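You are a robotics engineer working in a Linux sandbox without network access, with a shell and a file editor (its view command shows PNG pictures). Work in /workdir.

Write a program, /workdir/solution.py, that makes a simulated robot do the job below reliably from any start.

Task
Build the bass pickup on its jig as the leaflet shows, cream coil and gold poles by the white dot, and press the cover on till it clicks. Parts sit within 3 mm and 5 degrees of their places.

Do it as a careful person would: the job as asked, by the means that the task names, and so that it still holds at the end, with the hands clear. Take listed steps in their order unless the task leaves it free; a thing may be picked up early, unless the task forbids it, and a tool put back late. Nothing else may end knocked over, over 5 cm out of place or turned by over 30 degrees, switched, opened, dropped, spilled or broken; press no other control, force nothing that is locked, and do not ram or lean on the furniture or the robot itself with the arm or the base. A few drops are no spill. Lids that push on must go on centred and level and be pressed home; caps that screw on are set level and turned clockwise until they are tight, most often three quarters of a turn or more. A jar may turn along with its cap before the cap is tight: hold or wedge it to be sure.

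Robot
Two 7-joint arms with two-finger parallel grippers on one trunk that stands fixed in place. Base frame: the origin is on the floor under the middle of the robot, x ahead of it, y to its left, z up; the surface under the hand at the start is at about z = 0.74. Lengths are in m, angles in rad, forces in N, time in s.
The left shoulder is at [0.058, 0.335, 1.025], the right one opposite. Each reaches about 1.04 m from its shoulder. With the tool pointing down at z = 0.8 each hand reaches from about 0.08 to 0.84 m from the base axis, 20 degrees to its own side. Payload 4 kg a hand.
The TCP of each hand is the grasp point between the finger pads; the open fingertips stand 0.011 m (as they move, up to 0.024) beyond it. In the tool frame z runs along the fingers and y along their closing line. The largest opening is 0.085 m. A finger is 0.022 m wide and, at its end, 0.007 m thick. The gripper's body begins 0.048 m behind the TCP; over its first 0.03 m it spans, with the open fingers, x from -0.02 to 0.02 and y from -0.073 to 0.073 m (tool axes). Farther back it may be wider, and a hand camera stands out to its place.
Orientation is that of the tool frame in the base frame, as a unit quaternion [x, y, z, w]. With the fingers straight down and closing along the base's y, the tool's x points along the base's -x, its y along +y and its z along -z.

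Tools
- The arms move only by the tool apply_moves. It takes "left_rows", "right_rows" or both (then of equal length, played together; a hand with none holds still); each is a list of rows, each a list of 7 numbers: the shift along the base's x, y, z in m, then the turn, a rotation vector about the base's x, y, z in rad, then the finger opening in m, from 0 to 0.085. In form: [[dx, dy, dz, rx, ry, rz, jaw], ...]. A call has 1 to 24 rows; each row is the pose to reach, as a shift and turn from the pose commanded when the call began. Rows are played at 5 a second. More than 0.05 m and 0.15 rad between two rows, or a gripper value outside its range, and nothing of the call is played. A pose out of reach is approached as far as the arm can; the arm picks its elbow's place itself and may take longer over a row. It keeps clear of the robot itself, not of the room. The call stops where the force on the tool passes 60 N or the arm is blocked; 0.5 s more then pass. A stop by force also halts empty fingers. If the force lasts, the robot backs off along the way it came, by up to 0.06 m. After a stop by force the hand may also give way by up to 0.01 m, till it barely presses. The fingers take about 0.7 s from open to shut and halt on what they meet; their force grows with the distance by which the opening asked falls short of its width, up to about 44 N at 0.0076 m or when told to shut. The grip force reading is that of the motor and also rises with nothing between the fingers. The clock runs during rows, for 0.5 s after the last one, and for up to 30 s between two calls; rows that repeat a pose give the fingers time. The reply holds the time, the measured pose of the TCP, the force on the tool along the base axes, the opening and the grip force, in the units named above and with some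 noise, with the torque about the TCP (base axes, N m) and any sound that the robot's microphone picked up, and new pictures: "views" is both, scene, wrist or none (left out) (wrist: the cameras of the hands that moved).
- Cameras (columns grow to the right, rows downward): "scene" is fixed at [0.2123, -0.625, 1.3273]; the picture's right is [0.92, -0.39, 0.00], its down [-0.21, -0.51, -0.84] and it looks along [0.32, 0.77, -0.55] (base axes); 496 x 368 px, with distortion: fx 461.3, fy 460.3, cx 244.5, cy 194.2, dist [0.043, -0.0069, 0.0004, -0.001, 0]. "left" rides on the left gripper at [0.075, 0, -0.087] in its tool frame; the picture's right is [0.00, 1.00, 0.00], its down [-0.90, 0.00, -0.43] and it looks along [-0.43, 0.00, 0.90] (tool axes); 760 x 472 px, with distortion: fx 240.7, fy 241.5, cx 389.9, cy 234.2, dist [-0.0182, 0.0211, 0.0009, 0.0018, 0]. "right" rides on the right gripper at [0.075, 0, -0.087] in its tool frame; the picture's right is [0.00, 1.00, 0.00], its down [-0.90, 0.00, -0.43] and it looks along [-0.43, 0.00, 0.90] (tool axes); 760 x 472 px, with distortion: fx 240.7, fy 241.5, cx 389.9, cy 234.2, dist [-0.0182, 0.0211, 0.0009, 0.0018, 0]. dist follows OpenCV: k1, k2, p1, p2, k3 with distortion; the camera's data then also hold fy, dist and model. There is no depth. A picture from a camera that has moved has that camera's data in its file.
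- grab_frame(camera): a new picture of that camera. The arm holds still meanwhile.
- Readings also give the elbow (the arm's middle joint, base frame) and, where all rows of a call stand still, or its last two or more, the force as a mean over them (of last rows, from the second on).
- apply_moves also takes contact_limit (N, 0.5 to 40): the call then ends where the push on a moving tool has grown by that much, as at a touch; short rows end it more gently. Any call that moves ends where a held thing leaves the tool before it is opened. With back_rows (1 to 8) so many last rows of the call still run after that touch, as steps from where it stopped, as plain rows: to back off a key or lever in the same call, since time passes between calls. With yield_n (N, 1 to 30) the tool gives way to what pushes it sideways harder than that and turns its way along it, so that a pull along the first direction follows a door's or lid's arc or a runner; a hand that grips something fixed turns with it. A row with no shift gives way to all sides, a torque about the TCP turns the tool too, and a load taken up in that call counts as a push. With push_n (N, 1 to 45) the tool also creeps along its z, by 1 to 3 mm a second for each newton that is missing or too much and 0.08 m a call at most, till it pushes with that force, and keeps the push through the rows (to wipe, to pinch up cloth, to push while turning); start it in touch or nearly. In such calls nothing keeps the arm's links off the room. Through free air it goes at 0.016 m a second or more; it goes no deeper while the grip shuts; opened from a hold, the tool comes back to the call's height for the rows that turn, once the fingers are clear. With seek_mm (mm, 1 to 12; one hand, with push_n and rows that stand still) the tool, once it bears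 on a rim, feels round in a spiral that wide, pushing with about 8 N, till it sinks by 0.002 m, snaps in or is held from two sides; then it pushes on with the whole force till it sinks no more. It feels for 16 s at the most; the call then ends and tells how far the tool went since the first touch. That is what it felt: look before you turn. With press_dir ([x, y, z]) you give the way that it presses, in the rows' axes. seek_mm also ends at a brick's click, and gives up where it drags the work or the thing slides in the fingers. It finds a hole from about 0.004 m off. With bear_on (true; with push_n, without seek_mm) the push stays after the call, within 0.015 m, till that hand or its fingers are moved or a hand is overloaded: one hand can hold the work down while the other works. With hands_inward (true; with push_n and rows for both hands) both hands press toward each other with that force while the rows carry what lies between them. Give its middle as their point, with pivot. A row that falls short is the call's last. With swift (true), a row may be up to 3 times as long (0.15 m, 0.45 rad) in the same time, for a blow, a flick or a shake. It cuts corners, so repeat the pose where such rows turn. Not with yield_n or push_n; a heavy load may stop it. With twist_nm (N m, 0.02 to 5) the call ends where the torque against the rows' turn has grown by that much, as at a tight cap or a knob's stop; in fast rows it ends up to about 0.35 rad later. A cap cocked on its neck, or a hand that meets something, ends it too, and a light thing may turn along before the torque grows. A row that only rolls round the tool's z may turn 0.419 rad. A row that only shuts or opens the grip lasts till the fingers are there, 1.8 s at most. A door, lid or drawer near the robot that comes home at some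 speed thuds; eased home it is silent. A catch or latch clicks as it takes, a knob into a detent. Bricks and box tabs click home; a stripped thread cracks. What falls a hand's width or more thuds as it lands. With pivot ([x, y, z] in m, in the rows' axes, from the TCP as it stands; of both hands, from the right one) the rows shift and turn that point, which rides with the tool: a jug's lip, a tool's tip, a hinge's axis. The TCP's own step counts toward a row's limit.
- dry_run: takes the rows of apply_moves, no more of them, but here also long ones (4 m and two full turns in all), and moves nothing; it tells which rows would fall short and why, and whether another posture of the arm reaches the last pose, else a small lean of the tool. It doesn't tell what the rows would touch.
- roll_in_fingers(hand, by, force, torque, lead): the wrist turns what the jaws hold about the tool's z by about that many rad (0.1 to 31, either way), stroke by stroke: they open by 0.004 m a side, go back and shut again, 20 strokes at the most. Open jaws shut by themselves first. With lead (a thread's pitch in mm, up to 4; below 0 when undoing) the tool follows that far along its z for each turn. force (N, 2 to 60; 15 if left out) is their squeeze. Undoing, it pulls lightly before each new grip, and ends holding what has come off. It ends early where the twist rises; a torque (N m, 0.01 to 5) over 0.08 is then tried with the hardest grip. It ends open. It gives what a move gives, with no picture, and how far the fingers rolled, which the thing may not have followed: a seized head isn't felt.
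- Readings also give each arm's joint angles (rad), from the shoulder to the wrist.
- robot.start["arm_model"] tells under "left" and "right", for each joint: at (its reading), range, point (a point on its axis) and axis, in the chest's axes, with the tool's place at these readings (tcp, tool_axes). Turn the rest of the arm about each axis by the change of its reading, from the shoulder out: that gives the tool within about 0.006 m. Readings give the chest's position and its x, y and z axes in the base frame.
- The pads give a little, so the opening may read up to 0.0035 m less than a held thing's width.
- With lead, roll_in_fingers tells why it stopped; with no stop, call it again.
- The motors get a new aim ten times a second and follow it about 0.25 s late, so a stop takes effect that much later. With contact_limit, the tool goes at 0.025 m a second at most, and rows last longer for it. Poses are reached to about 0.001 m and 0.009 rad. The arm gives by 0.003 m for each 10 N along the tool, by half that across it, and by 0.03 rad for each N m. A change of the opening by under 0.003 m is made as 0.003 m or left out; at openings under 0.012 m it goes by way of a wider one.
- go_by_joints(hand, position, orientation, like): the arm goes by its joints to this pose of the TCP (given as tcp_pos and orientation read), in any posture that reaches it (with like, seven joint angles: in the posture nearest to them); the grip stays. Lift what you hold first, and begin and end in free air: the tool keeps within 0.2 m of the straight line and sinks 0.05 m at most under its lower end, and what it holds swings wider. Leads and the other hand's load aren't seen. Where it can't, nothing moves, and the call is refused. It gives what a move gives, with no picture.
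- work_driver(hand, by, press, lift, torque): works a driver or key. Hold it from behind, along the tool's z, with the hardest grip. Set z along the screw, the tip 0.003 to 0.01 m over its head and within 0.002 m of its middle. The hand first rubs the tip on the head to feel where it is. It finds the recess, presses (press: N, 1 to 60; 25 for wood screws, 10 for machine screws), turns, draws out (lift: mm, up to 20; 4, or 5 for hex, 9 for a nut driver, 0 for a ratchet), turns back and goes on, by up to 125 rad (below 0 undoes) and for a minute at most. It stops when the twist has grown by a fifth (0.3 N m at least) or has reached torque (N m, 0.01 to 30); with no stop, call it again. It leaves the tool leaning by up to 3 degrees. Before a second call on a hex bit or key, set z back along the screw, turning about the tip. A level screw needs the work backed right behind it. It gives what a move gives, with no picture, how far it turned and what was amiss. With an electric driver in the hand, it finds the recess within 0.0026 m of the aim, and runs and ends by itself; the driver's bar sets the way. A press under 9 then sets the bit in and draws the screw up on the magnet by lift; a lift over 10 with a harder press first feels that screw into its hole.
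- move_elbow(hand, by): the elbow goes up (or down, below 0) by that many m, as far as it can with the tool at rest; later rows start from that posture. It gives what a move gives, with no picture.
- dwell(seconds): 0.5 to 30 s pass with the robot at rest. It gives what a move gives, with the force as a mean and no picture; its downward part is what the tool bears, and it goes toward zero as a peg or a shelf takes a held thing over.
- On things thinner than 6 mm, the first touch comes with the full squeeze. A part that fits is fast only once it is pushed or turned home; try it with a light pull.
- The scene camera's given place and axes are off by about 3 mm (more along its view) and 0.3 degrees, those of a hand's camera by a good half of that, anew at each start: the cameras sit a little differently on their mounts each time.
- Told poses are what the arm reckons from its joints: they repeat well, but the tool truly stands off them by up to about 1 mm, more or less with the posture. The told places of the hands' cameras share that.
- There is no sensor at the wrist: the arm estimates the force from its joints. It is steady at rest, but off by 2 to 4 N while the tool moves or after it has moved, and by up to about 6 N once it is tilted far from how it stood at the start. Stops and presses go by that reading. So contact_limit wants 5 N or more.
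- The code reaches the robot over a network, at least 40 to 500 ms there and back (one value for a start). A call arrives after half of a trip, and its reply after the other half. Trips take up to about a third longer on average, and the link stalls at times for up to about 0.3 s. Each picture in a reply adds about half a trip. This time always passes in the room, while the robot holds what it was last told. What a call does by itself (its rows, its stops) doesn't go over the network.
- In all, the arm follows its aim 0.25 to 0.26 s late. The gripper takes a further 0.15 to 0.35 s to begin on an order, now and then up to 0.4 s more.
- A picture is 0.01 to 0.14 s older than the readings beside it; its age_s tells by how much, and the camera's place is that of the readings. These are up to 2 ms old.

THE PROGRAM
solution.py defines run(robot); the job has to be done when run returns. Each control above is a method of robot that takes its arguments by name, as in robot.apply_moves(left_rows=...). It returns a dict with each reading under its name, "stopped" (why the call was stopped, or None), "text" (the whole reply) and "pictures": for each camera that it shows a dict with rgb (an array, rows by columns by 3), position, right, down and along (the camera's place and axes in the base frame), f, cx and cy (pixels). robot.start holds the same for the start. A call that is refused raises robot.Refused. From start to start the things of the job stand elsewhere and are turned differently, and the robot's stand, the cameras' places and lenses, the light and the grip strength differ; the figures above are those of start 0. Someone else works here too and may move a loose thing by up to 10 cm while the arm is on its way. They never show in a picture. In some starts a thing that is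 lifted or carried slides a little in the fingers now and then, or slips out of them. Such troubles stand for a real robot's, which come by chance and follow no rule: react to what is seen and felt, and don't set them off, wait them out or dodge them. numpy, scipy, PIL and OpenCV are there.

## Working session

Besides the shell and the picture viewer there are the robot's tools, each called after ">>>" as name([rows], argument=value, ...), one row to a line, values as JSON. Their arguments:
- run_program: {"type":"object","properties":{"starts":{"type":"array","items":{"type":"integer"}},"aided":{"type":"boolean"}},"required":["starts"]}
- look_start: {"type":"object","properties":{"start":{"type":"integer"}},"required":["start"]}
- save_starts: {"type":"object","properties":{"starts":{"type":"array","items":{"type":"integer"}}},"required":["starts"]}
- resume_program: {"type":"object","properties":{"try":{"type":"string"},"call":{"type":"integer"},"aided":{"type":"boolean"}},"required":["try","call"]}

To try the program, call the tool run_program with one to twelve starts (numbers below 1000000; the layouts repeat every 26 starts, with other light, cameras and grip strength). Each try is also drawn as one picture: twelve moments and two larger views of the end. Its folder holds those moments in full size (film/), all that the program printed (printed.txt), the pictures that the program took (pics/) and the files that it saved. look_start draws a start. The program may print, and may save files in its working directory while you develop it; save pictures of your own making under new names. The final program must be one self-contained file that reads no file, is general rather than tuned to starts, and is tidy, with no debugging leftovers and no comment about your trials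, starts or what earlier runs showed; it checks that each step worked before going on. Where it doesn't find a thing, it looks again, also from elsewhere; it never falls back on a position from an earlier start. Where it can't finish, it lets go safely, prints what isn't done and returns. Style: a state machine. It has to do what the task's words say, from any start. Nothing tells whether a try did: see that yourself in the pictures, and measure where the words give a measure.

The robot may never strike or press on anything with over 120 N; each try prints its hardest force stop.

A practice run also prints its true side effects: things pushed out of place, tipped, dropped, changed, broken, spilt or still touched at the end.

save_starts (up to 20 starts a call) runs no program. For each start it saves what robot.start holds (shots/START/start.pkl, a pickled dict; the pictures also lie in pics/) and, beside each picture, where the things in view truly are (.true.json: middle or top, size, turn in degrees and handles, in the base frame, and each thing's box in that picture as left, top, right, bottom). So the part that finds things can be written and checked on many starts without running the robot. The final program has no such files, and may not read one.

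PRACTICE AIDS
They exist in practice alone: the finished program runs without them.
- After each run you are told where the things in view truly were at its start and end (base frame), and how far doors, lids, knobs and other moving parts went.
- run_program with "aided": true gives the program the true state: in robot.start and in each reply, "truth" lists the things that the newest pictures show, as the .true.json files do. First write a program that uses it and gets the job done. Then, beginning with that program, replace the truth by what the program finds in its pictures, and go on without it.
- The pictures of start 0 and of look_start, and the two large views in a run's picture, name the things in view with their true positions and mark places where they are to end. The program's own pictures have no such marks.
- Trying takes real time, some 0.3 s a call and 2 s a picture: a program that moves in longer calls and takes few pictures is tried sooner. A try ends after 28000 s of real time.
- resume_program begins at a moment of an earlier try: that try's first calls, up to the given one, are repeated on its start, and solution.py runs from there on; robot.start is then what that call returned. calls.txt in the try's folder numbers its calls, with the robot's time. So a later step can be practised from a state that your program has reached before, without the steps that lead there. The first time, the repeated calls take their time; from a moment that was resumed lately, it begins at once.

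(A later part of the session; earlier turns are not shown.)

```bash
cd /workdir; sed -n 331,600p p3_vision.py; cat p4_arm.py
```

```text
def squared(thing, axis):
    """The thing, turned about its middle by the least that lays one of its edges along an axis."""
    edge = thing.place[:3, np.argmax(abs(thing.place[axis, :3]))]
    turn, _ = Rotation.align_vectors([np.eye(3)[axis] * np.sign(edge[axis])], [edge])
    return Thing(thing.shape, pose(thing.middle, turn.as_rotvec()) @ shifted(thing.place, -thing.middle))


def block_hints(views, plan, shape, level, taken, count):
    """Flat poses at this height where the block's colour fills its outline, each with a score."""
    tint = plan.blend(views, level + shape.face,
                      lambda view, pixels: likeness(sample(view.tones, pixels), shape.colour))[..., 0]
    for thing in taken:
        if thing.place[2, 3] + thing.shape.face > level + 8 * MM:
            plan.cover(tint, thing.corners(), 0)
    reach = int((shape.size[0] / 2 + 12 * MM) / plan.cell)
    x, y = np.mgrid[-reach:reach + 1, -reach:reach + 1] * plan.cell
    yaws, scores = np.arange(0, np.pi, 7.5 * DEG), []
    for yaw in yaws:
        outside = np.maximum(abs(x * np.cos(yaw) + y * np.sin(yaw)) - shape.size[0] / 2,
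                             abs(y * np.cos(yaw) - x * np.sin(yaw)) - shape.size[1] / 2)
        inner, border = outside < 0, (outside > MM) & (outside < 8 * MM)
        scores.append(cv2.filter2D(tint, -1, inner / inner.sum() - border / border.sum(),
                                   borderType=cv2.BORDER_CONSTANT))
    best, turn = np.max(scores, 0), np.argmax(scores, 0)
    return [(best[cell], flat(*plan.xy[cell], level, yaws[turn[cell]]))
            for cell in plan.peaks(best, 15 * MM, 0.15, count)]


def block_merit(views, shape, place):
    return support(views, shape, place) * (colour_share(views, shape, place) > 0.35)


def rests_of(shape, place):
    """The block flat at this place and, if it can stand so, on its long edge there."""
    on_edge = place @ pose((0, shape.size[2] / 2, shape.size[1] / 2), (np.pi / 2, 0, 0))
    return [Thing(shape, place)] + [Thing(shape, on_edge)] * (shape is BAR)


def find_block(views, plan, shape, floor, taken, doubt, count=3):
    """The best match of a block that rests on the table, and its merit less the doubt(thing)."""
    best, found = -np.inf, None
    for _, start in block_hints(views, plan, shape, floor, taken, 20):
        near = best_views(views, start, count)
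        for thing in rests_of(shape, start) if near and best < SURE_MERIT else []:
            place = comb(near, shape, thing.place, thing.sliding(7.5, 7.5), thing.sliding(1.25, 1.25))
            thing.place = refine(near, shape, place, thing.sliding(2, 2), reaches=(1.5, 1.25))
            merit = block_merit(near, shape, thing.place)
            print("block", shape.name, np.round(thing.middle / MM), round(merit, 2), round(doubt(thing), 2)) if merit > 0.5 and shape is BAR else 0  # DEV
            if merit > LEAST_MERIT and merit - doubt(thing) > best:
                best, found = merit - doubt(thing), thing
    return best, found


def find_fallen(views, plan, shape, floor, taken, doubt):
    """The same for a block that lies askew or on other things."""
    hints = [hint for level in floor + millimetres(4, 13, 21, 28, 38)
             for hint in block_hints(views, plan, shape, level, taken, 6)]
    hints.sort(key=lambda hint: 2 * doubt(Thing(shape, hint[1])) - hint[0])
    best, found = -np.inf, None
    for _, start in hints[:12]:
        near = best_views(views, start, 4)
        for thing in rests_of(shape, start) if len(near) > 1 and best < SURE_MERIT else []:
            thing.place = home_in(near, shape, thing.place)
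            level = squared(thing, 2).place
            level = refine(near, shape, level, thing.sliding(2, 2) + np.r_[2 * MM * abs(level[2, :3]), 0, 0, 0])
            if support(near, shape, level) > support(near, shape, thing.place) - 0.05:
                thing.place = level
            merit = block_merit(near, shape, thing.place) * (thing.corners()[:, 2].min() > floor - 3 * MM)
            print("fallen", np.round(thing.middle / MM), round(tilt_of(thing.place) / DEG), round(merit, 2))  # DEV
            if merit > LEAST_MERIT and merit - doubt(thing) > best:
                best, found = merit - doubt(thing), thing
    return best, found


def find_jig(views, plan, floor):
    """The jig, turned so that its dot lies on its own +y side."""
    _, jig = find_block(views, plan, JIG, floor, [], lambda thing: 0, count=1)
    if jig:
        def whiteness(place):
            spot = carry(place, box(millimetres(-3, 35, 20), millimetres(3, 41, 20)))
            return sum(sample(view.tones, view.project(spot)[None])[0, :, 0].mean()
                       for view in best_views(views, place, 4))
        jig.place = max((jig.place, jig.place @ HALF_TURN), key=whiteness)
    return jig


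def calibrate(hand, views, jig):
    """Fits the camera's mount and the jig's place to the jig's marks; tells how well they fit."""
    pairs = []
    for view in views:
        place = comb([view], JIG, jig.place, freedom(12, 12, yaw=2), freedom(0.75, 0.75, yaw=1))
        place = refine([view], JIG_MARKS, place, freedom(2, 2, 4, 0.5, 0.5, 1), reaches=(4, 3, 2))
        pairs.append(nearest_edges(view, JIG_MARKS, place, 1.5, view.clear))
    spread = np.r_[freedom(3, 3, 3, 0.4, 0.4, 0.4), 10 * MM, 10 * MM, 3 * DEG]

    def placed(values):
        shift = values * spread
        hand.mount = hand.told_mount @ pose(shift[:3], shift[3:6])
        return jig.place @ flat(shift[6], shift[7], 0, shift[8])

    guess = np.zeros(len(spread))
    for reach in (20, 4, 1.5, 1.25):
        guess = adjust(views, pairs, placed, guess, reach)
        if reach < 5:
            pairs = [nearest_edges(view, JIG_MARKS, placed(guess), 1.5, view.clear) for view in views]
    jig.place = placed(guess)
    return support(views, JIG_MARKS, jig.place)


def ring_kernel(radius, cell):
    """Filters for the two layers of an edge field that answer 1 to a circle of this radius."""
    reach = int(radius / cell) + 2
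    y, x = np.mgrid[-reach:reach + 1, -reach:reach + 1] * cell
    weight = np.clip(1 - abs(np.hypot(x, y) - radius) / (1.2 * cell), 0, 1)
    angle = 2 * np.arctan2(y, x)
    return np.cos(angle) * weight / weight.sum(), np.sin(angle) * weight / weight.sum()


def disc_scores(views, plan, z):
    """For each cell: how well the views show the round top of a pole there, at this height."""
    kernels = ring_kernel(POLE_RADIUS - 0.4 * MM, plan.cell)

    def layer(view, pixels):
        grain = edge_field(sample(view.rgb, pixels), 0.6)
        return sum(cv2.filter2D(grain[..., k], -1, kernel) for k, kernel in enumerate(kernels))

    return plan.blend(views, z, layer)[..., 0]


def goldness(views, place):
    """The share of a pole's picture that is yellow, glare apart."""
    body = carry(place, np.vstack([ring(0, 0, z, 2.5 * MM, 8)[:, :3] for z in np.linspace(4, 22, 7) * MM]))
    tones = []
    for view in views:
        pixels = view.project(body)[None]
        usable = (sample(view.clear, pixels)[0] > 0.99) & (sample(view.rgb, pixels)[0].min(1) < 235)
        tones += list(sample(view.tones, pixels)[0, usable, 2])
    return np.mean(np.array(tones + [0]) > 0.3)


def pole_of(views, place):
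    """A pole of the metal that the views show at this place."""
    return Thing(GOLD if goldness(views, place) > 0.22 else SILVER, place)


def standing_poles(views, plan, z, allowed, leaning):
    """Poles that stand at this height on the allowed cells, each with its merit."""
    score = disc_scores(views, plan, z + POLE_LENGTH - 0.5 * MM) * allowed
    for cell in plan.peaks(score, 6 * MM, 0.35, 14):
        place = flat(*plan.xy[cell], z, 0)
        near = best_views(views, place, 4)
        if near:
            if leaning:
                place = leaning_pole(near, place)
            else:
                place = refine(near, GOLD, place, freedom(1.5, 1.5), reaches=(2, 1.5, 1.25))
            yield support(near, GOLD, place), pole_of(near, place)


def leaning_pole(views, place):
    """Fits a pole that may lean, turning it about its top, which shows best."""
    top = pose((0, 0, POLE_LENGTH))
    trials = np.array([place @ top @ pose((0, 0, z), (roll, pitch, 0)) @ inverse(top)
                       for z in millimetres(-2, 0) for roll, pitch in product(np.arange(-3, 4) * 6 * DEG, repeat=2)])
    place = trials[np.argmax(agreement(views, GOLD, place, trials))]
    return refine(views, GOLD, place, freedom(3, 3, 2, 8, 8), reaches=(1.5, 1.5, 1.25))


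def lying_pose(x, y, z, yaw):
    """The pose of a pole that lies at this height with its middle over x, y."""
    return flat(x, y, z + POLE_RADIUS, yaw) @ pose((-POLE_LENGTH / 2, 0, 0), (0, np.pi / 2, 0))


def lying_poles(views, plan, z, allowed, slack=0.0):
    """Poles that lie at this height on the allowed cells, each with its merit."""
    grain = plan.blend(views, z + POLE_RADIUS, lambda view, pixels: edge_field(sample(view.rgb, pixels), 0.6))
    reach = int(15 * MM / plan.cell)
    x, y = np.mgrid[-reach:reach + 1, -reach:reach + 1] * plan.cell
    yaws, scores = np.arange(0, np.pi, 10 * DEG), []
    for yaw in yaws:
        along, across = abs(x * np.cos(yaw) + y * np.sin(yaw)), abs(y * np.cos(yaw) - x * np.sin(yaw))
        sides = (abs(across - POLE_RADIUS) < MM) & (along < 9 * MM)
        ends = (abs(along - POLE_LENGTH / 2) < 1.2 * MM) & (across < 3 * MM)
        scores.append(cv2.filter2D(grain @ np.float32((np.cos(2 * yaw), -np.sin(2 * yaw))), -1,
                                   0.6 * sides / sides.sum() - 0.4 * ends / ends.sum()))
    for cell in plan.peaks(np.max(scores, 0) * allowed, 8 * MM, 0.25, 6):
        place = lying_pose(*plan.xy[cell], z, yaws[np.argmax([score[cell] for score in scores])])
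        near = best_views(views, place, 4)
        if near:
            place = refine(near, GOLD, place, freedom(slack / MM, 2, 2, 8), reaches=(2, 1.5, 1.25))
            yield support(near, GOLD, place), pole_of(near, place)


# --------------------------------------------------------------------------------------
# Parts in the hand and on their seats
# --------------------------------------------------------------------------------------

def held_pose(view, held):
    """Where the view shows a held block; None if it has slid too far to be fitted as it is."""
    shape, expected = held.shape, view.tool @ held.place
    unmoved = comb([view], shape, expected, freedom(1), freedom(0.25))
    unmoved = refine([view], shape, unmoved, freedom(0.5, 0.5, yaw=0.7), reaches=(1.5, 1.25))
    place = comb([view], shape, expected, freedom(1, 0, 7, 0, 12), freedom(1, 0, 0.5, 0, 1))
    place = refine([view], shape, place, freedom(0.5, 0.5, 1, 0.5, 1.5, 0.7))
    print("free", np.round((inverse(expected) @ place)[:3, 3] / MM, 1), round(turn_of(inverse(expected) @ place)[1] / DEG, 1), round(support([view], shape, place), 2), end=" ")  # DEV
    if (support([view], shape, unmoved) > support([view], shape, place) - 0.1
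            and close(unmoved, expected, 1.1 * MM, 2 * DEG)):
        place = unmoved
    off = inverse(expected) @ place  # DEV
    print("held", np.round(off[:3, 3] / MM, 1), np.round(turn_of(off) / DEG, 1), round(support([view], shape, place), 2))  # DEV
    return place if support([view], shape, place) > 0.6 and close(place, expected, 6 * MM, 8 * DEG) else None


def seated_offset(views, shape, seat):
    """How a part that is on or above its seat stands off it; None if it is not there."""
    if isinstance(shape, Pole):
        rises = np.array([seat @ pose((0, 0, z)) for z in np.arange(-1, 19, 0.5) * MM])
        place = rises[np.argmax(agreement(views, POLE_HEAD, seat, rises))]
        place = refine(views, POLE_HEAD, place, freedom(0.4, 0.4, 1), reaches=(1.5, 1.25))
        top = carry(place, ring(0, 0, POLE_LENGTH, 2 * MM, 8)[:, :3])
        bright = min(np.median(sample(view.tones, view.project(top)[None])[0, :, 0]) for view in views)
        merit, least = support(views, POLE_HEAD, place) * (bright > 0.4), 0.3
        print("bright", round(bright, 2), end=" ")  # DEV
    else:
        rises = np.array([seat @ pose((x, y, z), (0, pitch, 0)) for x, y, z, pitch in product(
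            millimetres(-1, 0, 1), millimetres(-1, 0, 1), np.arange(0, 21) * MM, np.arange(-6, 7) * 1.5 * DEG)])
        place = rises[np.argmax(agreement(views, shape, seat, rises))]
        place = refine(views, shape, place, freedom(1, 1, 1.5, 1, 1.5, 1))
        merit, least = block_merit(views, shape, place), 0.65
    offset = inverse(seat) @ place
    print("seated", np.round(offset[:3, 3] / MM, 1), np.round(turn_of(offset) / DEG, 1), round(merit, 2))  # DEV
    return offset if merit > least and np.linalg.norm(offset[:2, 3]) < 2.5 * MM and abs(yaw_of(offset)) < 3 * DEG else None


# --------------------------------------------------------------------------------------
# Arms
# --------------------------------------------------------------------------------------

OPEN = 0.085
HOVER = 0.04
WRIST_REACH = 0.731
WRIST_TO_TCP = 0.3095
DRIFT_GAIN = 0.3        # the share of each move's miss that later moves allow for
ELBOW_OUT = [-0.2, 0.5, -0.5, 1.5, 0.25, 1.2, 2.0]


class Hand:
    """One arm: its readings, the pose that it was last told, and its moves."""

    def __init__(self, robot, name):
        start = robot.start
        self.robot, self.name = robot, name
        self.side = 1 if name == "left" else -1
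        self.bias, self.heard = np.zeros(3), []
        self.read(start)
        self.aim, self.jaw = self.tool, min(self.width, OPEN)
        self.shoulder = (start["chest position"]
                         + np.dot(start["arm_model"][name]["point"][1], start["chest axes"]))
        self.told_mount = self.mount = inverse(self.tool) @ camera_pose(start["pictures"][name])

    def read(self, reply):
        self.reply = reply
        turn = Rotation.from_quat(reply[self.name + "_orientation"]).as_rotvec()
        self.tool = pose(reply[self.name + "_tcp_pos"] + self.bias, turn)
        self.width = reply[self.name + "_width"]
        self.force = np.array(reply[self.name + "_ft_force"])  # DEV
        self.heard += [str(reply["heard"])] if reply.get("heard") else []

    def correct(self, bias):
        """From now on, takes the tool to stand this far from where the arm reckons it."""
        self.bias = self.bias + bias
        self.tool, self.aim = shifted(self.tool, bias), shifted(self.aim, bias)

    @property
    def holding(self):
        return self.width > self.jaw + 2 * MM

    def wrist(self, tool):
        """The wrist's place as seen from the shoulder."""
        return tool[:3, 3] - WRIST_TO_TCP * tool[:3, 2] - self.shoulder

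    def angles(self, tool):
        """Yaw, lean and twist of a pose. The last joint cannot pass the twist 0."""
        yaw, lean = tool_angles(tool)
        heading = np.arctan2(*self.wrist(tool)[1::-1])
        twist = wrapped(self.side * (yaw - heading) - 140 * DEG) + 140 * DEG
        return heading + self.side * twist, lean, twist

    def strain(self, tool):
        """How awkward a pose is for this arm: 0 if easy, infinite if out of reach."""
        slack = WRIST_REACH - np.linalg.norm(self.wrist(raised(tool, HOVER)))
        twist = self.angles(tool)[2] / DEG
        if slack < 0 or not 10 < twist < 270 or self.wrist(tool)[0] < 0.15:
            return np.inf
        return (np.interp(slack, (0, 0.02, 0.06, 0.3), (4, 1, 0.3, 0))
                + np.interp(twist, (10, 35, 120, 220, 270), (2, 0.3, 0, 0.3, 2)))

    def pulled_in(self, tool):
        """The pose, drawn toward the shoulder as far as an easy reach needs."""
        wrist = self.wrist(tool)
        room = np.sqrt((WRIST_REACH - 0.015) ** 2 - wrist[2] ** 2)
        return shifted(tool, (*(wrist[:2] * min(0, room / np.linalg.norm(wrist[:2]) - 1)), 0))

    def path(self, goals, step=0.045, start=None):
        """Poses from the present aim through the goals, no farther apart than a row allows."""
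        poses, start = [], self.aim if start is None else start
        for goal, stride in zip(goals, np.broadcast_to(step, len(goals))):
            (yaw0, lean0, _), (yaw1, lean1, _) = self.angles(start), self.angles(goal)
            shift = goal[:3, 3] - start[:3, 3]
            angle = np.hypot(yaw1 - yaw0, np.linalg.norm(lean1 - lean0)) * (
                1 + 0.4 * max(np.linalg.norm(lean0), np.linalg.norm(lean1)))
            count = max(1, int(np.ceil(max(np.linalg.norm(shift) / stride, angle / 0.13))))
            poses += [tool_pose(start[:3, 3] + share * shift, yaw0 + share * (yaw1 - yaw0),
                                lean0 + share * (lean1 - lean0))
                      for share in np.arange(1, count + 1) / count]
            start = goal
        return poses

    def rows(self, poses):
        return {self.name + "_rows": [[*map(float, each[:3, 3] - self.aim[:3, 3]),
                                       *map(float, turn_of(each @ inverse(self.aim))), self.jaw]
                                      for each in poses]}

    def follow(self, reply, poses, free=True):
        """Takes in the reply to a call that played these poses; tells whether it got through."""
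        self.read(reply)
        start, self.aim = self.aim, poses[-1]
        arrived = not reply["stopped"] and close(self.tool, self.aim, 4 * MM, 0.04)
        if "on the row's line" in (reply["stopped"] or ""):
            line = (self.aim - start)[:3, 3]
            self.aim = shifted(self.aim, line * ((self.tool - self.aim)[:3, 3] @ line) / max(line @ line, 1e-10))
        elif reply["stopped"] or "out of reach" in reply["text"]:
            self.aim, arrived = self.tool, arrived and close(self.tool, self.aim, 2 * MM, 0.02)
        elif free and arrived:
            self.aim = shifted(self.aim, DRIFT_GAIN * (self.tool - self.aim)[:3, 3])
        if free and not arrived:
            self.aim = self.tool
        return arrived

    def move(self, *goals, jaw=None, step=0.045, look=False, **options):
        """Goes through the goals in straight lines; tells whether it got to the last one."""
        if jaw is not None:
            self.jaw = float(np.clip(jaw, 0, OPEN))
        poses = self.path(goals or [self.aim], step)
        poses += poses[-1:] * look
        while poses:
            batch, poses = poses[:24], poses[24:]
            shown = {"views": "wrist"} if look and not poses else {}
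            reply = self.robot.apply_moves(**self.rows(batch), **shown, **options)
            if not self.follow(reply, batch, free=bool(goals) and not options):
                return False
        return True

    def view(self):
        """The picture of the last move, or a new one."""
        pictures = self.reply.get("pictures") or {}
        if self.name not in pictures:
            pictures = self.robot.grab_frame(camera=self.name)["pictures"]
        return View(pictures[self.name], self)

    def look(self, *goals, **options):
        self.move(*goals, look=True, **options)
        return self.view()

    def route(self, goal, height):
        """The corners of a way to the goal that crosses the table at this height or above."""
        return [raised(end, max(0, height - end[2, 3])) for end in (self.aim, goal)] + [goal]

    def lower(self, goal, slow=6 * MM, limit=7):
        """Goes down to a pose, the last stretch slowly, or until it touches something.

        Gives how far above that pose it ended."""
        back = (self.aim - goal)[:3, 3]
        self.move(shifted(goal, back * min(1, slow / max(back[2], 1e-6))), goal,
                  step=(5 * MM, 1.2 * MM), contact_limit=limit)
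        return self.tool[2, 3] - goal[2, 3]

    def reaches(self, goals):
        """Whether the robot finds every pose on this way in reach."""
        poses = self.path(goals)
        poses = poses[::-1][::len(poses) // 24 + 1][::-1]
        try:
            return "fall short" not in self.robot.dry_run(**self.rows(poses))["text"]
        except self.robot.Refused:
            return False

    @property
    def tangled(self):
        """Whether the arm is wound the other way round than usual."""
        return abs(self.reply[self.name + "_joint angles"][6] + self.angles(self.tool)[2] - np.pi) > 1.6

    def untangle(self, goal):
        """Brings the arm to the goal by its joints, into its usual posture."""
        self.read(self.robot.go_by_joints(
            hand=self.name, position=(goal[:3, 3] - self.bias).tolist(), like=ELBOW_OUT,
            orientation=Rotation.from_matrix(goal[:3, :3]).as_quat().tolist()))
        self.aim = self.tool


def look_together(hands, goals):
    """Moves both hands at once and takes a picture with each."""
    paths = [hand.path([goal]) for hand, goal in zip(hands, goals)]
    count = max(map(len, paths)) + 1
    paths = [path + path[-1:] * (count - len(path)) for path in paths]
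    for first in range(0, count, 24):
        batches = [path[first:first + 24] for path in paths]
        reply = hands[0].robot.apply_moves(views="wrist" if first + 24 >= count else "none",
                                           **hands[0].rows(batches[0]), **hands[1].rows(batches[1]))
        if not all([hand.follow(reply, batch) for hand, batch in zip(hands, batches)]):
            break
    return [hand.view() for hand in hands]
```

```bash
cd /workdir; cat p5_bench.py p6_plan.py
```

```text
# --------------------------------------------------------------------------------------
# The table and what lies on it
# --------------------------------------------------------------------------------------

LEAFLET_SLOPE = 1.45
FOREIGN_HEIGHT = 55 * MM


def disc(radius, cell):
    size = 2 * int(round(radius / cell)) + 1
    return cv2.getStructuringElement(cv2.MORPH_ELLIPSE, (size, size))


def inland(mask, cell):
    """For each cell of a mask: how far it lies from the mask's border."""
    return cv2.distanceTransform(mask.astype(np.uint8), cv2.DIST_L2, 5) * cell


class Bench:
    """The table's height and bounds, the jig, the parts built on it and the loose things."""

    def __init__(self):
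        self.floor = 0.74
        self.jig, self.built, self.loose = None, [], []
        self.coarse, self.fine = (Plan((0.2, -0.55), (1.0, 0.55), cell * MM) for cell in (2, 1))
        self.table = self.foreign = np.zeros(self.fine.xy.shape[:2], np.float32)
        self.doubted = []

    @property
    def things(self):
        return [self.jig] + self.built + self.loose

    def doubt(self, thing):
        """What speaks against a find: that it is off the table, or where the hands found nothing."""
        off_table = self.table.any() and not sample(self.table, self.fine.cells(thing.middle)[None, None]).any()
        return 0.2 * off_table + 0.1 * sum(np.linalg.norm(thing.middle - point) < 5 * MM for point in self.doubted)

    def take_stock(self, views, wanted):
        """Finds the table's bounds, the pole holder and the wanted parts."""
        self.loose, unsure = [], []
        for shape in (HOLDER, COVER, PLATE, CREAM, BLACK, BAR):
            if shape is HOLDER or shape in wanted:
                merit, thing = find_block(views, self.coarse, shape, self.floor, self.things, self.doubt)
                if merit < SURE_MERIT and shape is not HOLDER:
                    unsure.append((shape, merit, thing))
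                elif thing:
                    self.loose.append(thing)
        for shape, flat_merit, flat_thing in unsure:
            merit, thing = find_fallen(views, self.coarse, shape, self.floor, self.things, self.doubt)
            thing = thing if merit > flat_merit + 0.08 * bool(flat_thing) else flat_thing
            self.loose += [thing] if thing else []
        self.find_bounds(views)
        self.find_poles(views, wanted)

    def find_bounds(self, views):
        """Takes the plain grey area round the jig as the table, and all else as in the way."""
        plan, hulls = self.coarse, [thing.corners(3 * MM) for thing in self.things]

        def layers(view, pixels):
            tones, bare = sample(view.tones, pixels), sample(view.mask_without(hulls, view.clear), pixels)
            return np.dstack([np.ones_like(bare), bare, likeness(tones, TABLE_COLOUR) * bare,
                              tones * bare[..., None]])

        blend = plan.blend(views, self.floor, layers)
        seen, hidden = blend[..., 0] > 0.6, blend[..., 1] < 0.15
        grey, tones = np.split(blend[..., 2:] / np.maximum(blend[..., 1:2], 0.02), [1], axis=2)
        steps = cv2.morphologyEx(tones[..., 0], cv2.MORPH_GRADIENT, disc(4 * MM, plan.cell))
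        plain = (seen & ((grey[..., 0] > 0.6) & (steps < 0.2) | hidden)).astype(np.uint8)
        for thing in self.things:
            plan.cover(plain, thing.corners(10 * MM), 1)
        _, patches = cv2.connectedComponents(cv2.morphologyEx(plain, cv2.MORPH_OPEN, disc(10 * MM, plan.cell)))
        table = patches == patches[tuple(plan.cells(self.jig.middle).astype(int)[::-1])]
        _, patches, sizes, _ = cv2.connectedComponentsWithStats((~table).astype(np.uint8))
        table |= sizes[patches, cv2.CC_STAT_AREA] * plan.cell ** 2 < 0.08 ** 2
        table = cv2.erode(cv2.dilate(table.astype(np.uint8), disc(24 * MM, plan.cell)), disc(20 * MM, plan.cell))
        foreign = (table == 0) & (seen | (plan.xy[..., 0] > self.jig.middle[0]))
        tinted = foreign & seen & (abs(tones[..., 1:]).max(2) > 0.3)
        tinted = cv2.morphologyEx(tinted.astype(np.uint8), cv2.MORPH_OPEN, disc(6 * MM, plan.cell))
        heights = np.maximum(np.minimum(LEAFLET_SLOPE * inland(foreign, plan.cell), 0.3), tinted * FOREIGN_HEIGHT)
        size = self.fine.xy.shape[1::-1]
        self.table, self.foreign = cv2.resize(table, size), cv2.resize(heights.astype(np.float32), size)

    def find_poles(self, views, wanted):
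        """Looks for upright poles on the table first, then for those that lie or rest on things."""
        plan, blocks = self.fine, self.things
        bare = self.table * (cv2.dilate(self.foreign, disc(8 * MM, plan.cell)) == 0)
        for thing in blocks:
            plan.cover(bare, thing.corners(2 * MM), 0)
        likely, unlikely, heights = [standing_poles(views, plan, self.floor, bare, False)], [], self.heights()
        for thing in blocks:
            level, top = thing.place[2, 3] + thing.shape.face, np.zeros_like(bare)
            plan.cover(top, thing.corners(11 * MM if thing.shape is BAR else 0), 1)
            if thing.shape is BAR and thing in self.loose:
                likely.append(standing_poles(views, plan, level, top, True))
            top = top * (heights < level - self.floor + 4 * MM)
            if top.any() and not isinstance(thing.shape, Pole):
                unlikely += [lying_poles(views, plan, level, top, 1.5 * MM),
                             standing_poles(views, plan, level, top, False)]
        likely.append(lying_poles(views, plan, self.floor, bare))
        for searches, least in ((likely, 0.33), ([chain(*unlikely)], 0.4)):
            for search in searches:
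                if any(len(self.parts(metal)) < wanted.count(metal) for metal in (GOLD, SILVER)):
                    self.admit(search, least, wanted)

    def admit(self, finds, least, wanted):
        """Lists the best of the poles found, as far as they are still missing."""
        for merit, pole in sorted(finds, key=lambda find: self.doubt(find[1]) - find[0]):
            apart = all(np.linalg.norm(pole.middle - other.middle) > 9 * MM
                        for other in self.things if isinstance(other.shape, Pole))
            if merit > least and apart and len(self.parts(pole.shape)) < wanted.count(pole.shape):
                self.loose.append(pole)

    def parts(self, shape):
        return [thing for thing in self.loose if thing.shape is shape]

    def heights(self, without=None):
        """For each cell: how high the things other than this one stand above the table."""
        heights = np.zeros_like(self.foreign)
        solids = [solid for thing in self.things if thing is not without for solid in thing.solids]
        for solid in sorted(solids, key=lambda solid: solid[:, 2].max()):
            self.fine.cover(heights, solid, float(solid[:, 2].max() - self.floor))
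        return np.maximum(heights, self.foreign)

    def is_on_jig(self, thing):
        return self.jig.distance(thing.middle) == 0 and thing.middle[2] > self.floor + JIG.size[2] - 5 * MM

    def strays(self):
        """The loose parts that lie on the jig, the topmost first."""
        return sorted(filter(self.is_on_jig, self.loose), key=lambda thing: -thing.middle[2])

    def neighbours(self, part, reach):
        """The other loose parts whose middle lies within reach of this one, the nearest first."""
        others = [thing for thing in self.loose if thing is not part and thing.shape is not HOLDER
                  and min(part.distance(thing.middle), thing.distance(part.middle)) < reach]
        return sorted(others, key=lambda thing: part.distance(thing.middle))

    def riders(self, part):
        """The loose parts that rest on this one."""
        return [thing for thing in self.neighbours(part, 14 * MM)
                if thing.corners()[:, 2].min() > part.corners()[:, 2].min() + MM]


# --------------------------------------------------------------------------------------
# Grasps
# --------------------------------------------------------------------------------------

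@dataclass
class Grip:
    """How a part is held: its width there, the heights above its foot of the fingertips and of
    the gripped sides, how far along it the fingers may be for fitting it, and how much narrower
    the jaws are told to go."""
    width: float
    tips: float
    top: float
    slide: float
    squeeze: float


GRIPS = {PLATE: Grip(*millimetres(45, 2.8, 7.5, 8, 7)), BAR: Grip(*millimetres(12, 1.3, 6, 3, 5)),
         CREAM: Grip(*millimetres(22, 4, 13, 12, 5)), BLACK: Grip(*millimetres(22, 7, 13, 12, 5)),
         GOLD: Grip(*millimetres(9.5, 9, 22, 0, 7)), SILVER: Grip(*millimetres(9.5, 9, 22, 0, 7)),
         COVER: Grip(*millimetres(50, 8, 21, 8, 5))}
PAD_HALF = 11 * MM
PITCHES = np.array((0, -8, 8, -16, 16, -26, 26)) * DEG
ROLLS = np.array((0, -3, 3, -6, 6)) * DEG


@dataclass
class Grasp:
    """A way to take a thing, and where to set it down if it cannot go straight to the jig.

    With a width of 0, the shut fingers press on the thing and slide it to that spot."""
    hand: Hand
    thing: Thing
    tool: np.ndarray
    width: float
    opening: float
    fits: bool
    cost: float
    spot: np.ndarray = None

    def above(self, height):
        """The pose from which the open fingers slide onto the thing."""
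        across = self.tool[:3, 1]
        up = (0, 0, 1) - across * across[2]
        return shifted(self.tool, up * height / up[2])


def in_jaws(thing, tool):
    """The thing in the tool frame once the jaws have centred and squared it."""
    place = inverse(tool) @ thing.place
    if isinstance(thing.shape, Pole):
        place = place @ flat(0, 0, 0, np.arctan2(-place[1, 0], place[1, 1]))
    held = squared(Thing(thing.shape, place), 1)
    return Thing(thing.shape, shifted(held.place, held.middle * (0, -1, 0)))


def skin(low, high, spacing):
    """Points all over a box."""
    axes = [np.linspace(a, b, int(np.ceil((b - a) / spacing)) + 1) for a, b in zip(low, high)]
    points = np.array(list(product(*axes)))
    return points[((points == low) | (points == high)).any(1)]


@cache
def hand_points(opening, width):
    """Points all over the hand, in the tool frame, as it shuts from an opening to a width."""
    fingers = []
    for jaw in (opening, (opening + width) / 2, width):
        gap, tip = jaw / 2 / MM, tip_length(jaw) / MM
        fingers += [skin((-11, gap, tip - 38), (11, gap + 7, tip), 4),
                    skin((-9, gap + 7, tip - 38), (9, gap + 14, tip - 11), 6),
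                    skin((-20, gap, -50), (20, gap + 35, tip - 38), 12)]
    fingers = np.vstack(fingers)
    body = [skin((-22, -75, -80), (22, 75, -46), 12), skin((0, -48, -160), (102, 48, -63), 16),
            skin((-72, -45, -160), (0, 45, -88), 16), skin((-60, -60, -380), (60, 60, -140), 40)]
    return np.vstack([fingers, fingers * (1, -1, 1)] + body) * MM


def lifted_clear(tool, width, floor):
    """The pose raised so that the fingertips stay above the surface."""
    half = width / 2 + 7 * MM
    tips = carry(tool, box((-PAD_HALF, -half, 0), (PAD_HALF, half, tip_length(width))))
    return raised(tool, max(0, floor + 1.2 * MM - tips[:, 2].min()))


def grasp_pose(frame, width, tips, slide=0.0, pitch=0.0, roll=0.0):
    """The tool over a frame, its jaws across the frame's x and its fingertips at this height."""
    return (frame @ pose((slide, 0, tips), (roll, pitch, 0)) @ POINTING_DOWN
            @ pose((0, 0, -tip_length(width))))


def block_grasps(thing):
    """Tool poses on a flat part, each with the width, the cost and whether it can be fitted so."""
    grip, size = GRIPS[thing.shape], thing.shape.size
    frame, width, tips, top = thing.place, grip.width, grip.tips, grip.top
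    if thing.on_its_side:
        frame = frame @ pose((0, 0, size[2] / 2), (-np.sign(frame[2, 1]) * np.pi / 2, 0, 0))
        frame, width, tips, top = frame @ pose((0, 0, -size[1] / 2)), size[2], 3 * MM, size[1]
    level, surface = tilt_of(thing.place) < 2 * DEG, thing.corners()[:, 2].min()
    far = min(size[0], 80 * MM) / 2 - 8 * MM
    ways = [(0, width, (0, grip.slide, 0.7 * far, far))]
    ways += [(np.pi / 2, size[0], millimetres(0, 4, 8))] * (thing.shape is BAR)
    for yaw, width, slides in ways:
        tip = tip_length(width)
        pad_ends = box((-PAD_HALF, -width / 2, tip), (PAD_HALF, width / 2, tip))
        for end, slide, pitch, roll, height in product((0, np.pi), np.unique(np.outer((-1, 1), slides)),
                                                       PITCHES, ROLLS, (tips, top - 2.5 * MM)):
            tool = grasp_pose(frame @ flat(0, 0, 0, yaw + end), width, height, slide, pitch, roll)
            tool = lifted_clear(tool, width, surface)
            if carry(inverse(frame) @ tool, pad_ends)[:, 2].reshape(2, -1).min(0).max() < top - 2 * MM:
                yield (tool, width, abs(slide) * 100 + abs(pitch) * 6 + abs(roll) * 40 + 5 * (height != tips) + yaw,
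                       level and abs(slide) <= grip.slide and not (pitch or roll or yaw) and height == tips)


def standing_grasps(thing):
    grip, upright = GRIPS[thing.shape], tilt_of(thing.place) < 2 * DEG
    for yaw, pitch, slide in product(np.arange(24) * 15 * DEG, PITCHES, millimetres(0, -6, 6, -9, 9)):
        yield (grasp_pose(thing.place @ flat(0, 0, 0, yaw), grip.width, grip.tips, slide, pitch), grip.width,
               abs(pitch) * 6 + abs(slide) * 300, upright and not pitch and abs(slide) < 7 * MM)


def lying_grasps(thing):
    """Steeply pitched grasps, from which a pole can be stood up, and plain ones to shift it."""
    width, axis = 2 * POLE_RADIUS, thing.place[:3, 2]
    foot = thing.middle[2] - POLE_RADIUS
    for end in (0, np.pi):
        frame = flat(*thing.middle[:2], foot, np.arctan2(axis[1], axis[0]) + end)
        for tips in millimetres(1.2, 3.6):
            for slide in millimetres(0, -8, 8, -15, 15):
                yield grasp_pose(frame, width, tips, slide), width, 10 + abs(slide) * 100 + tips * 1000, False
            for slide in millimetres(0, -5, 5, -8.5, 8.5):
                yield (grasp_pose(frame @ flat(0, 0, 0, np.pi / 2), POLE_LENGTH, tips, slide), POLE_LENGTH,
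                       11 + abs(slide) * 100 + tips * 1000, False)
        for pitch in (-35 * DEG, 55 * DEG):
            corner = min(2 * PAD_HALF * np.cos(pitch) + 2 * MM, 19 * MM)
            slide = -np.sign(pitch) * (POLE_LENGTH / 2 - corner + PAD_HALF * np.cos(pitch))
            yield lifted_clear(grasp_pose(frame, width, 0, slide, pitch), width, foot), width, 0, False


class Surroundings:
    """What a hand has to keep clear of while it handles one thing."""
    GAPS, COSTS = millimetres(7, 4, 2, 1), (0, 1, 4, 10)

    def __init__(self, bench, thing=None):
        self.bench, self.heights = bench, bench.heights(without=thing)
        self.grown = [cv2.dilate(self.heights, disc(gap, bench.fine.cell)) for gap in self.GAPS]

    def cost(self, points):
        """The less room the points have, the higher; infinite if they would touch."""
        cells = self.bench.fine.cells(points)[None]
        above = points[:, 2] - self.bench.floor - 0.4 * MM
        return next((cost for cost, heights in zip(self.COSTS, self.grown)
                     if (sample(heights, cells, cv2.INTER_NEAREST)[0] < above).all()), np.inf)


def seat_pose(hand, held, seat):
    """The tool pose that puts a held part on its seat, the way round that suits the arm."""
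    return min((seat @ turn @ inverse(held.place) for turn in (np.eye(4), HALF_TURN)),
               key=lambda tool: abs(hand.angles(tool)[2] - 140 * DEG))


def grasps_of(around, hands, thing, seat=None):
    """All feasible grasps of a thing, the cheapest first; with no seat, it is only to be moved."""
    if isinstance(thing.shape, Pole):
        poses = lying_grasps(thing) if thing.on_its_side else standing_grasps(thing)
    else:
        poses = block_grasps(thing)
    grasps, detour = [], 9
    plain = Thing(thing.shape, inverse(grasp_pose(np.eye(4), 0, 25 * MM)))
    onward = {hand: detour if seat is None else hand.strain(seat_pose(hand, plain, seat)) for hand in hands}
    for (tool, width, cost, fits), hand in product(poses, hands):
        fits = fits and onward[hand] < detour
        cost += hand.strain(tool) + (onward[hand] if fits else detour)
        for margin, extra in ((14 * MM, 0), (7 * MM, 1.5)):
            if cost < np.inf:
                total = cost + extra + around.cost(carry(tool, hand_points(width + margin, width)))
                if total < np.inf:
                    grasps.append(Grasp(hand, thing, tool, width, width + margin, fits, total))
    return sorted(grasps, key=lambda grasp: grasp.cost)


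def drags_of(around, hands, thing):
    """All feasible ways to slide a flat block to where the fingers get round it, the cheapest first."""
    if isinstance(thing.shape, Pole) or tilt_of(thing.place) > 5 * DEG:
        return []
    bench, grip, drags = around.bench, GRIPS[thing.shape], []
    rim, rise = carry(thing.place, thing.shape.rim[:, :3]), thing.place[2, 3] - bench.floor
    room = inland((around.heights < rise + 3 * MM) & (bench.table > 0), bench.fine.cell)
    next_grips = [(extra, carry(grasp_pose(thing.place, grip.width, tips), hand_points(grip.width + margin, grip.width)))
                  for extra, tips, margin in ((0, grip.tips, 14 * MM), (5, grip.top - 2.5 * MM, 7 * MM))]
    for heading, length in product(np.arange(12) * 30 * DEG, millimetres(8, 12, 18, 28, 40)):
        shift = length * np.array([np.cos(heading), np.sin(heading), 0])
        way = np.linspace(0, 1, 6)[:, None, None] * shift
        gaps = sample(room, bench.fine.cells(rim + way))
        bearing = sample(around.heights, bench.fine.cells(thing.middle + way * (1 + 2 * MM / length)))
        if bearing.min() < rise - 4 * MM or (gaps[1:] == 0).sum(1).max() > (gaps[0] == 0).sum():
            continue
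        cost = (min(extra + around.cost(points + shift) for extra, points in next_grips)
                + 100 * (length - gaps[-1].mean() + gaps[0].mean()))
        for hand, yaw, slide in product(hands, np.arange(4) * np.pi / 2, millimetres(0, -7, 7)):
            tool = grasp_pose(thing.place @ flat(0, 0, 0, yaw), 0, thing.shape.face, slide)
            total = cost + abs(slide) * 100 + hand.strain(tool) + max(
                around.cost(carry(end, hand_points(0, 0))) for end in (tool, shifted(tool, shift)))
            if total < np.inf:
                drags.append(Grasp(hand, thing, tool, 0, 0, False, total, shifted(tool, shift)))
    return sorted(drags, key=lambda drag: drag.cost)


def rest_pose(held, on_its_side):
    """How a held thing is to be let go at the origin so that it comes to rest the right way up."""
    if not on_its_side:
        return np.eye(4)
    if not isinstance(held.shape, Pole):
        tipped = pose(turn=(-np.sign(held.place[2, 1]) * 52 * DEG, 0, 0))
        return raised(tipped, -Thing(held.shape, tipped).corners()[:, 2].min())
    if abs(held.place[2, 2]) < 0.3:
        return lying_pose(0, 0, 0, 0) @ flat(0, 0, 0, -np.arctan2(held.place[2, 1], held.place[2, 0]))
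    return np.eye(4) if held.place[2, 2] < 0 else pose((0, 0, POLE_LENGTH), (np.pi, 0, 0))


def free_spot(around, hands, grasp, held):
    """A tool pose that sets a thing down on a clear part of the table, in easy reach."""
    bench, plan, thing = around.bench, around.bench.fine, grasp.thing
    room = inland((around.heights == 0) & (bench.table > 0), plan.cell) - thing.shape.size[0] / 2
    handy = bench.jig.middle[:2] * (1, 0.5) - (0.14, 0)
    rating = np.interp(room, (0, 0.015, 0.045), (1000, 3, 0)) + 15 * np.linalg.norm(plan.xy - handy, axis=2)
    for point in [thing.middle] + bench.doubted:
        rating += 10 * (np.linalg.norm(plan.xy - point[:2], axis=2) < 0.04)

    def trouble(hand, tool, width):
        return hand.strain(tool) + around.cost(carry(tool, hand_points(width + 14 * MM, width)))

    best, found = np.inf, None
    for cell, yaw in product(plan.peaks(-rating.astype(np.float32), 20 * MM, -30, 8), np.arange(24) * 15 * DEG):
        laid = Thing(thing.shape, flat(*plan.xy[cell], bench.floor, yaw) @ rest_pose(held, thing.on_its_side))
        tool = lifted_clear(laid.place @ inverse(held.place), grasp.width, bench.floor)
        cost = rating[cell] + trouble(grasp.hand, tool, grasp.width)
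        if cost < best and laid.on_its_side and isinstance(thing.shape, Pole):
            cost += min(trouble(hand, next_tool, width) + extra
                        for (next_tool, width, extra, _), hand in product(lying_grasps(laid), hands))
        if cost < best:
            best, found = cost, tool
    return found
```

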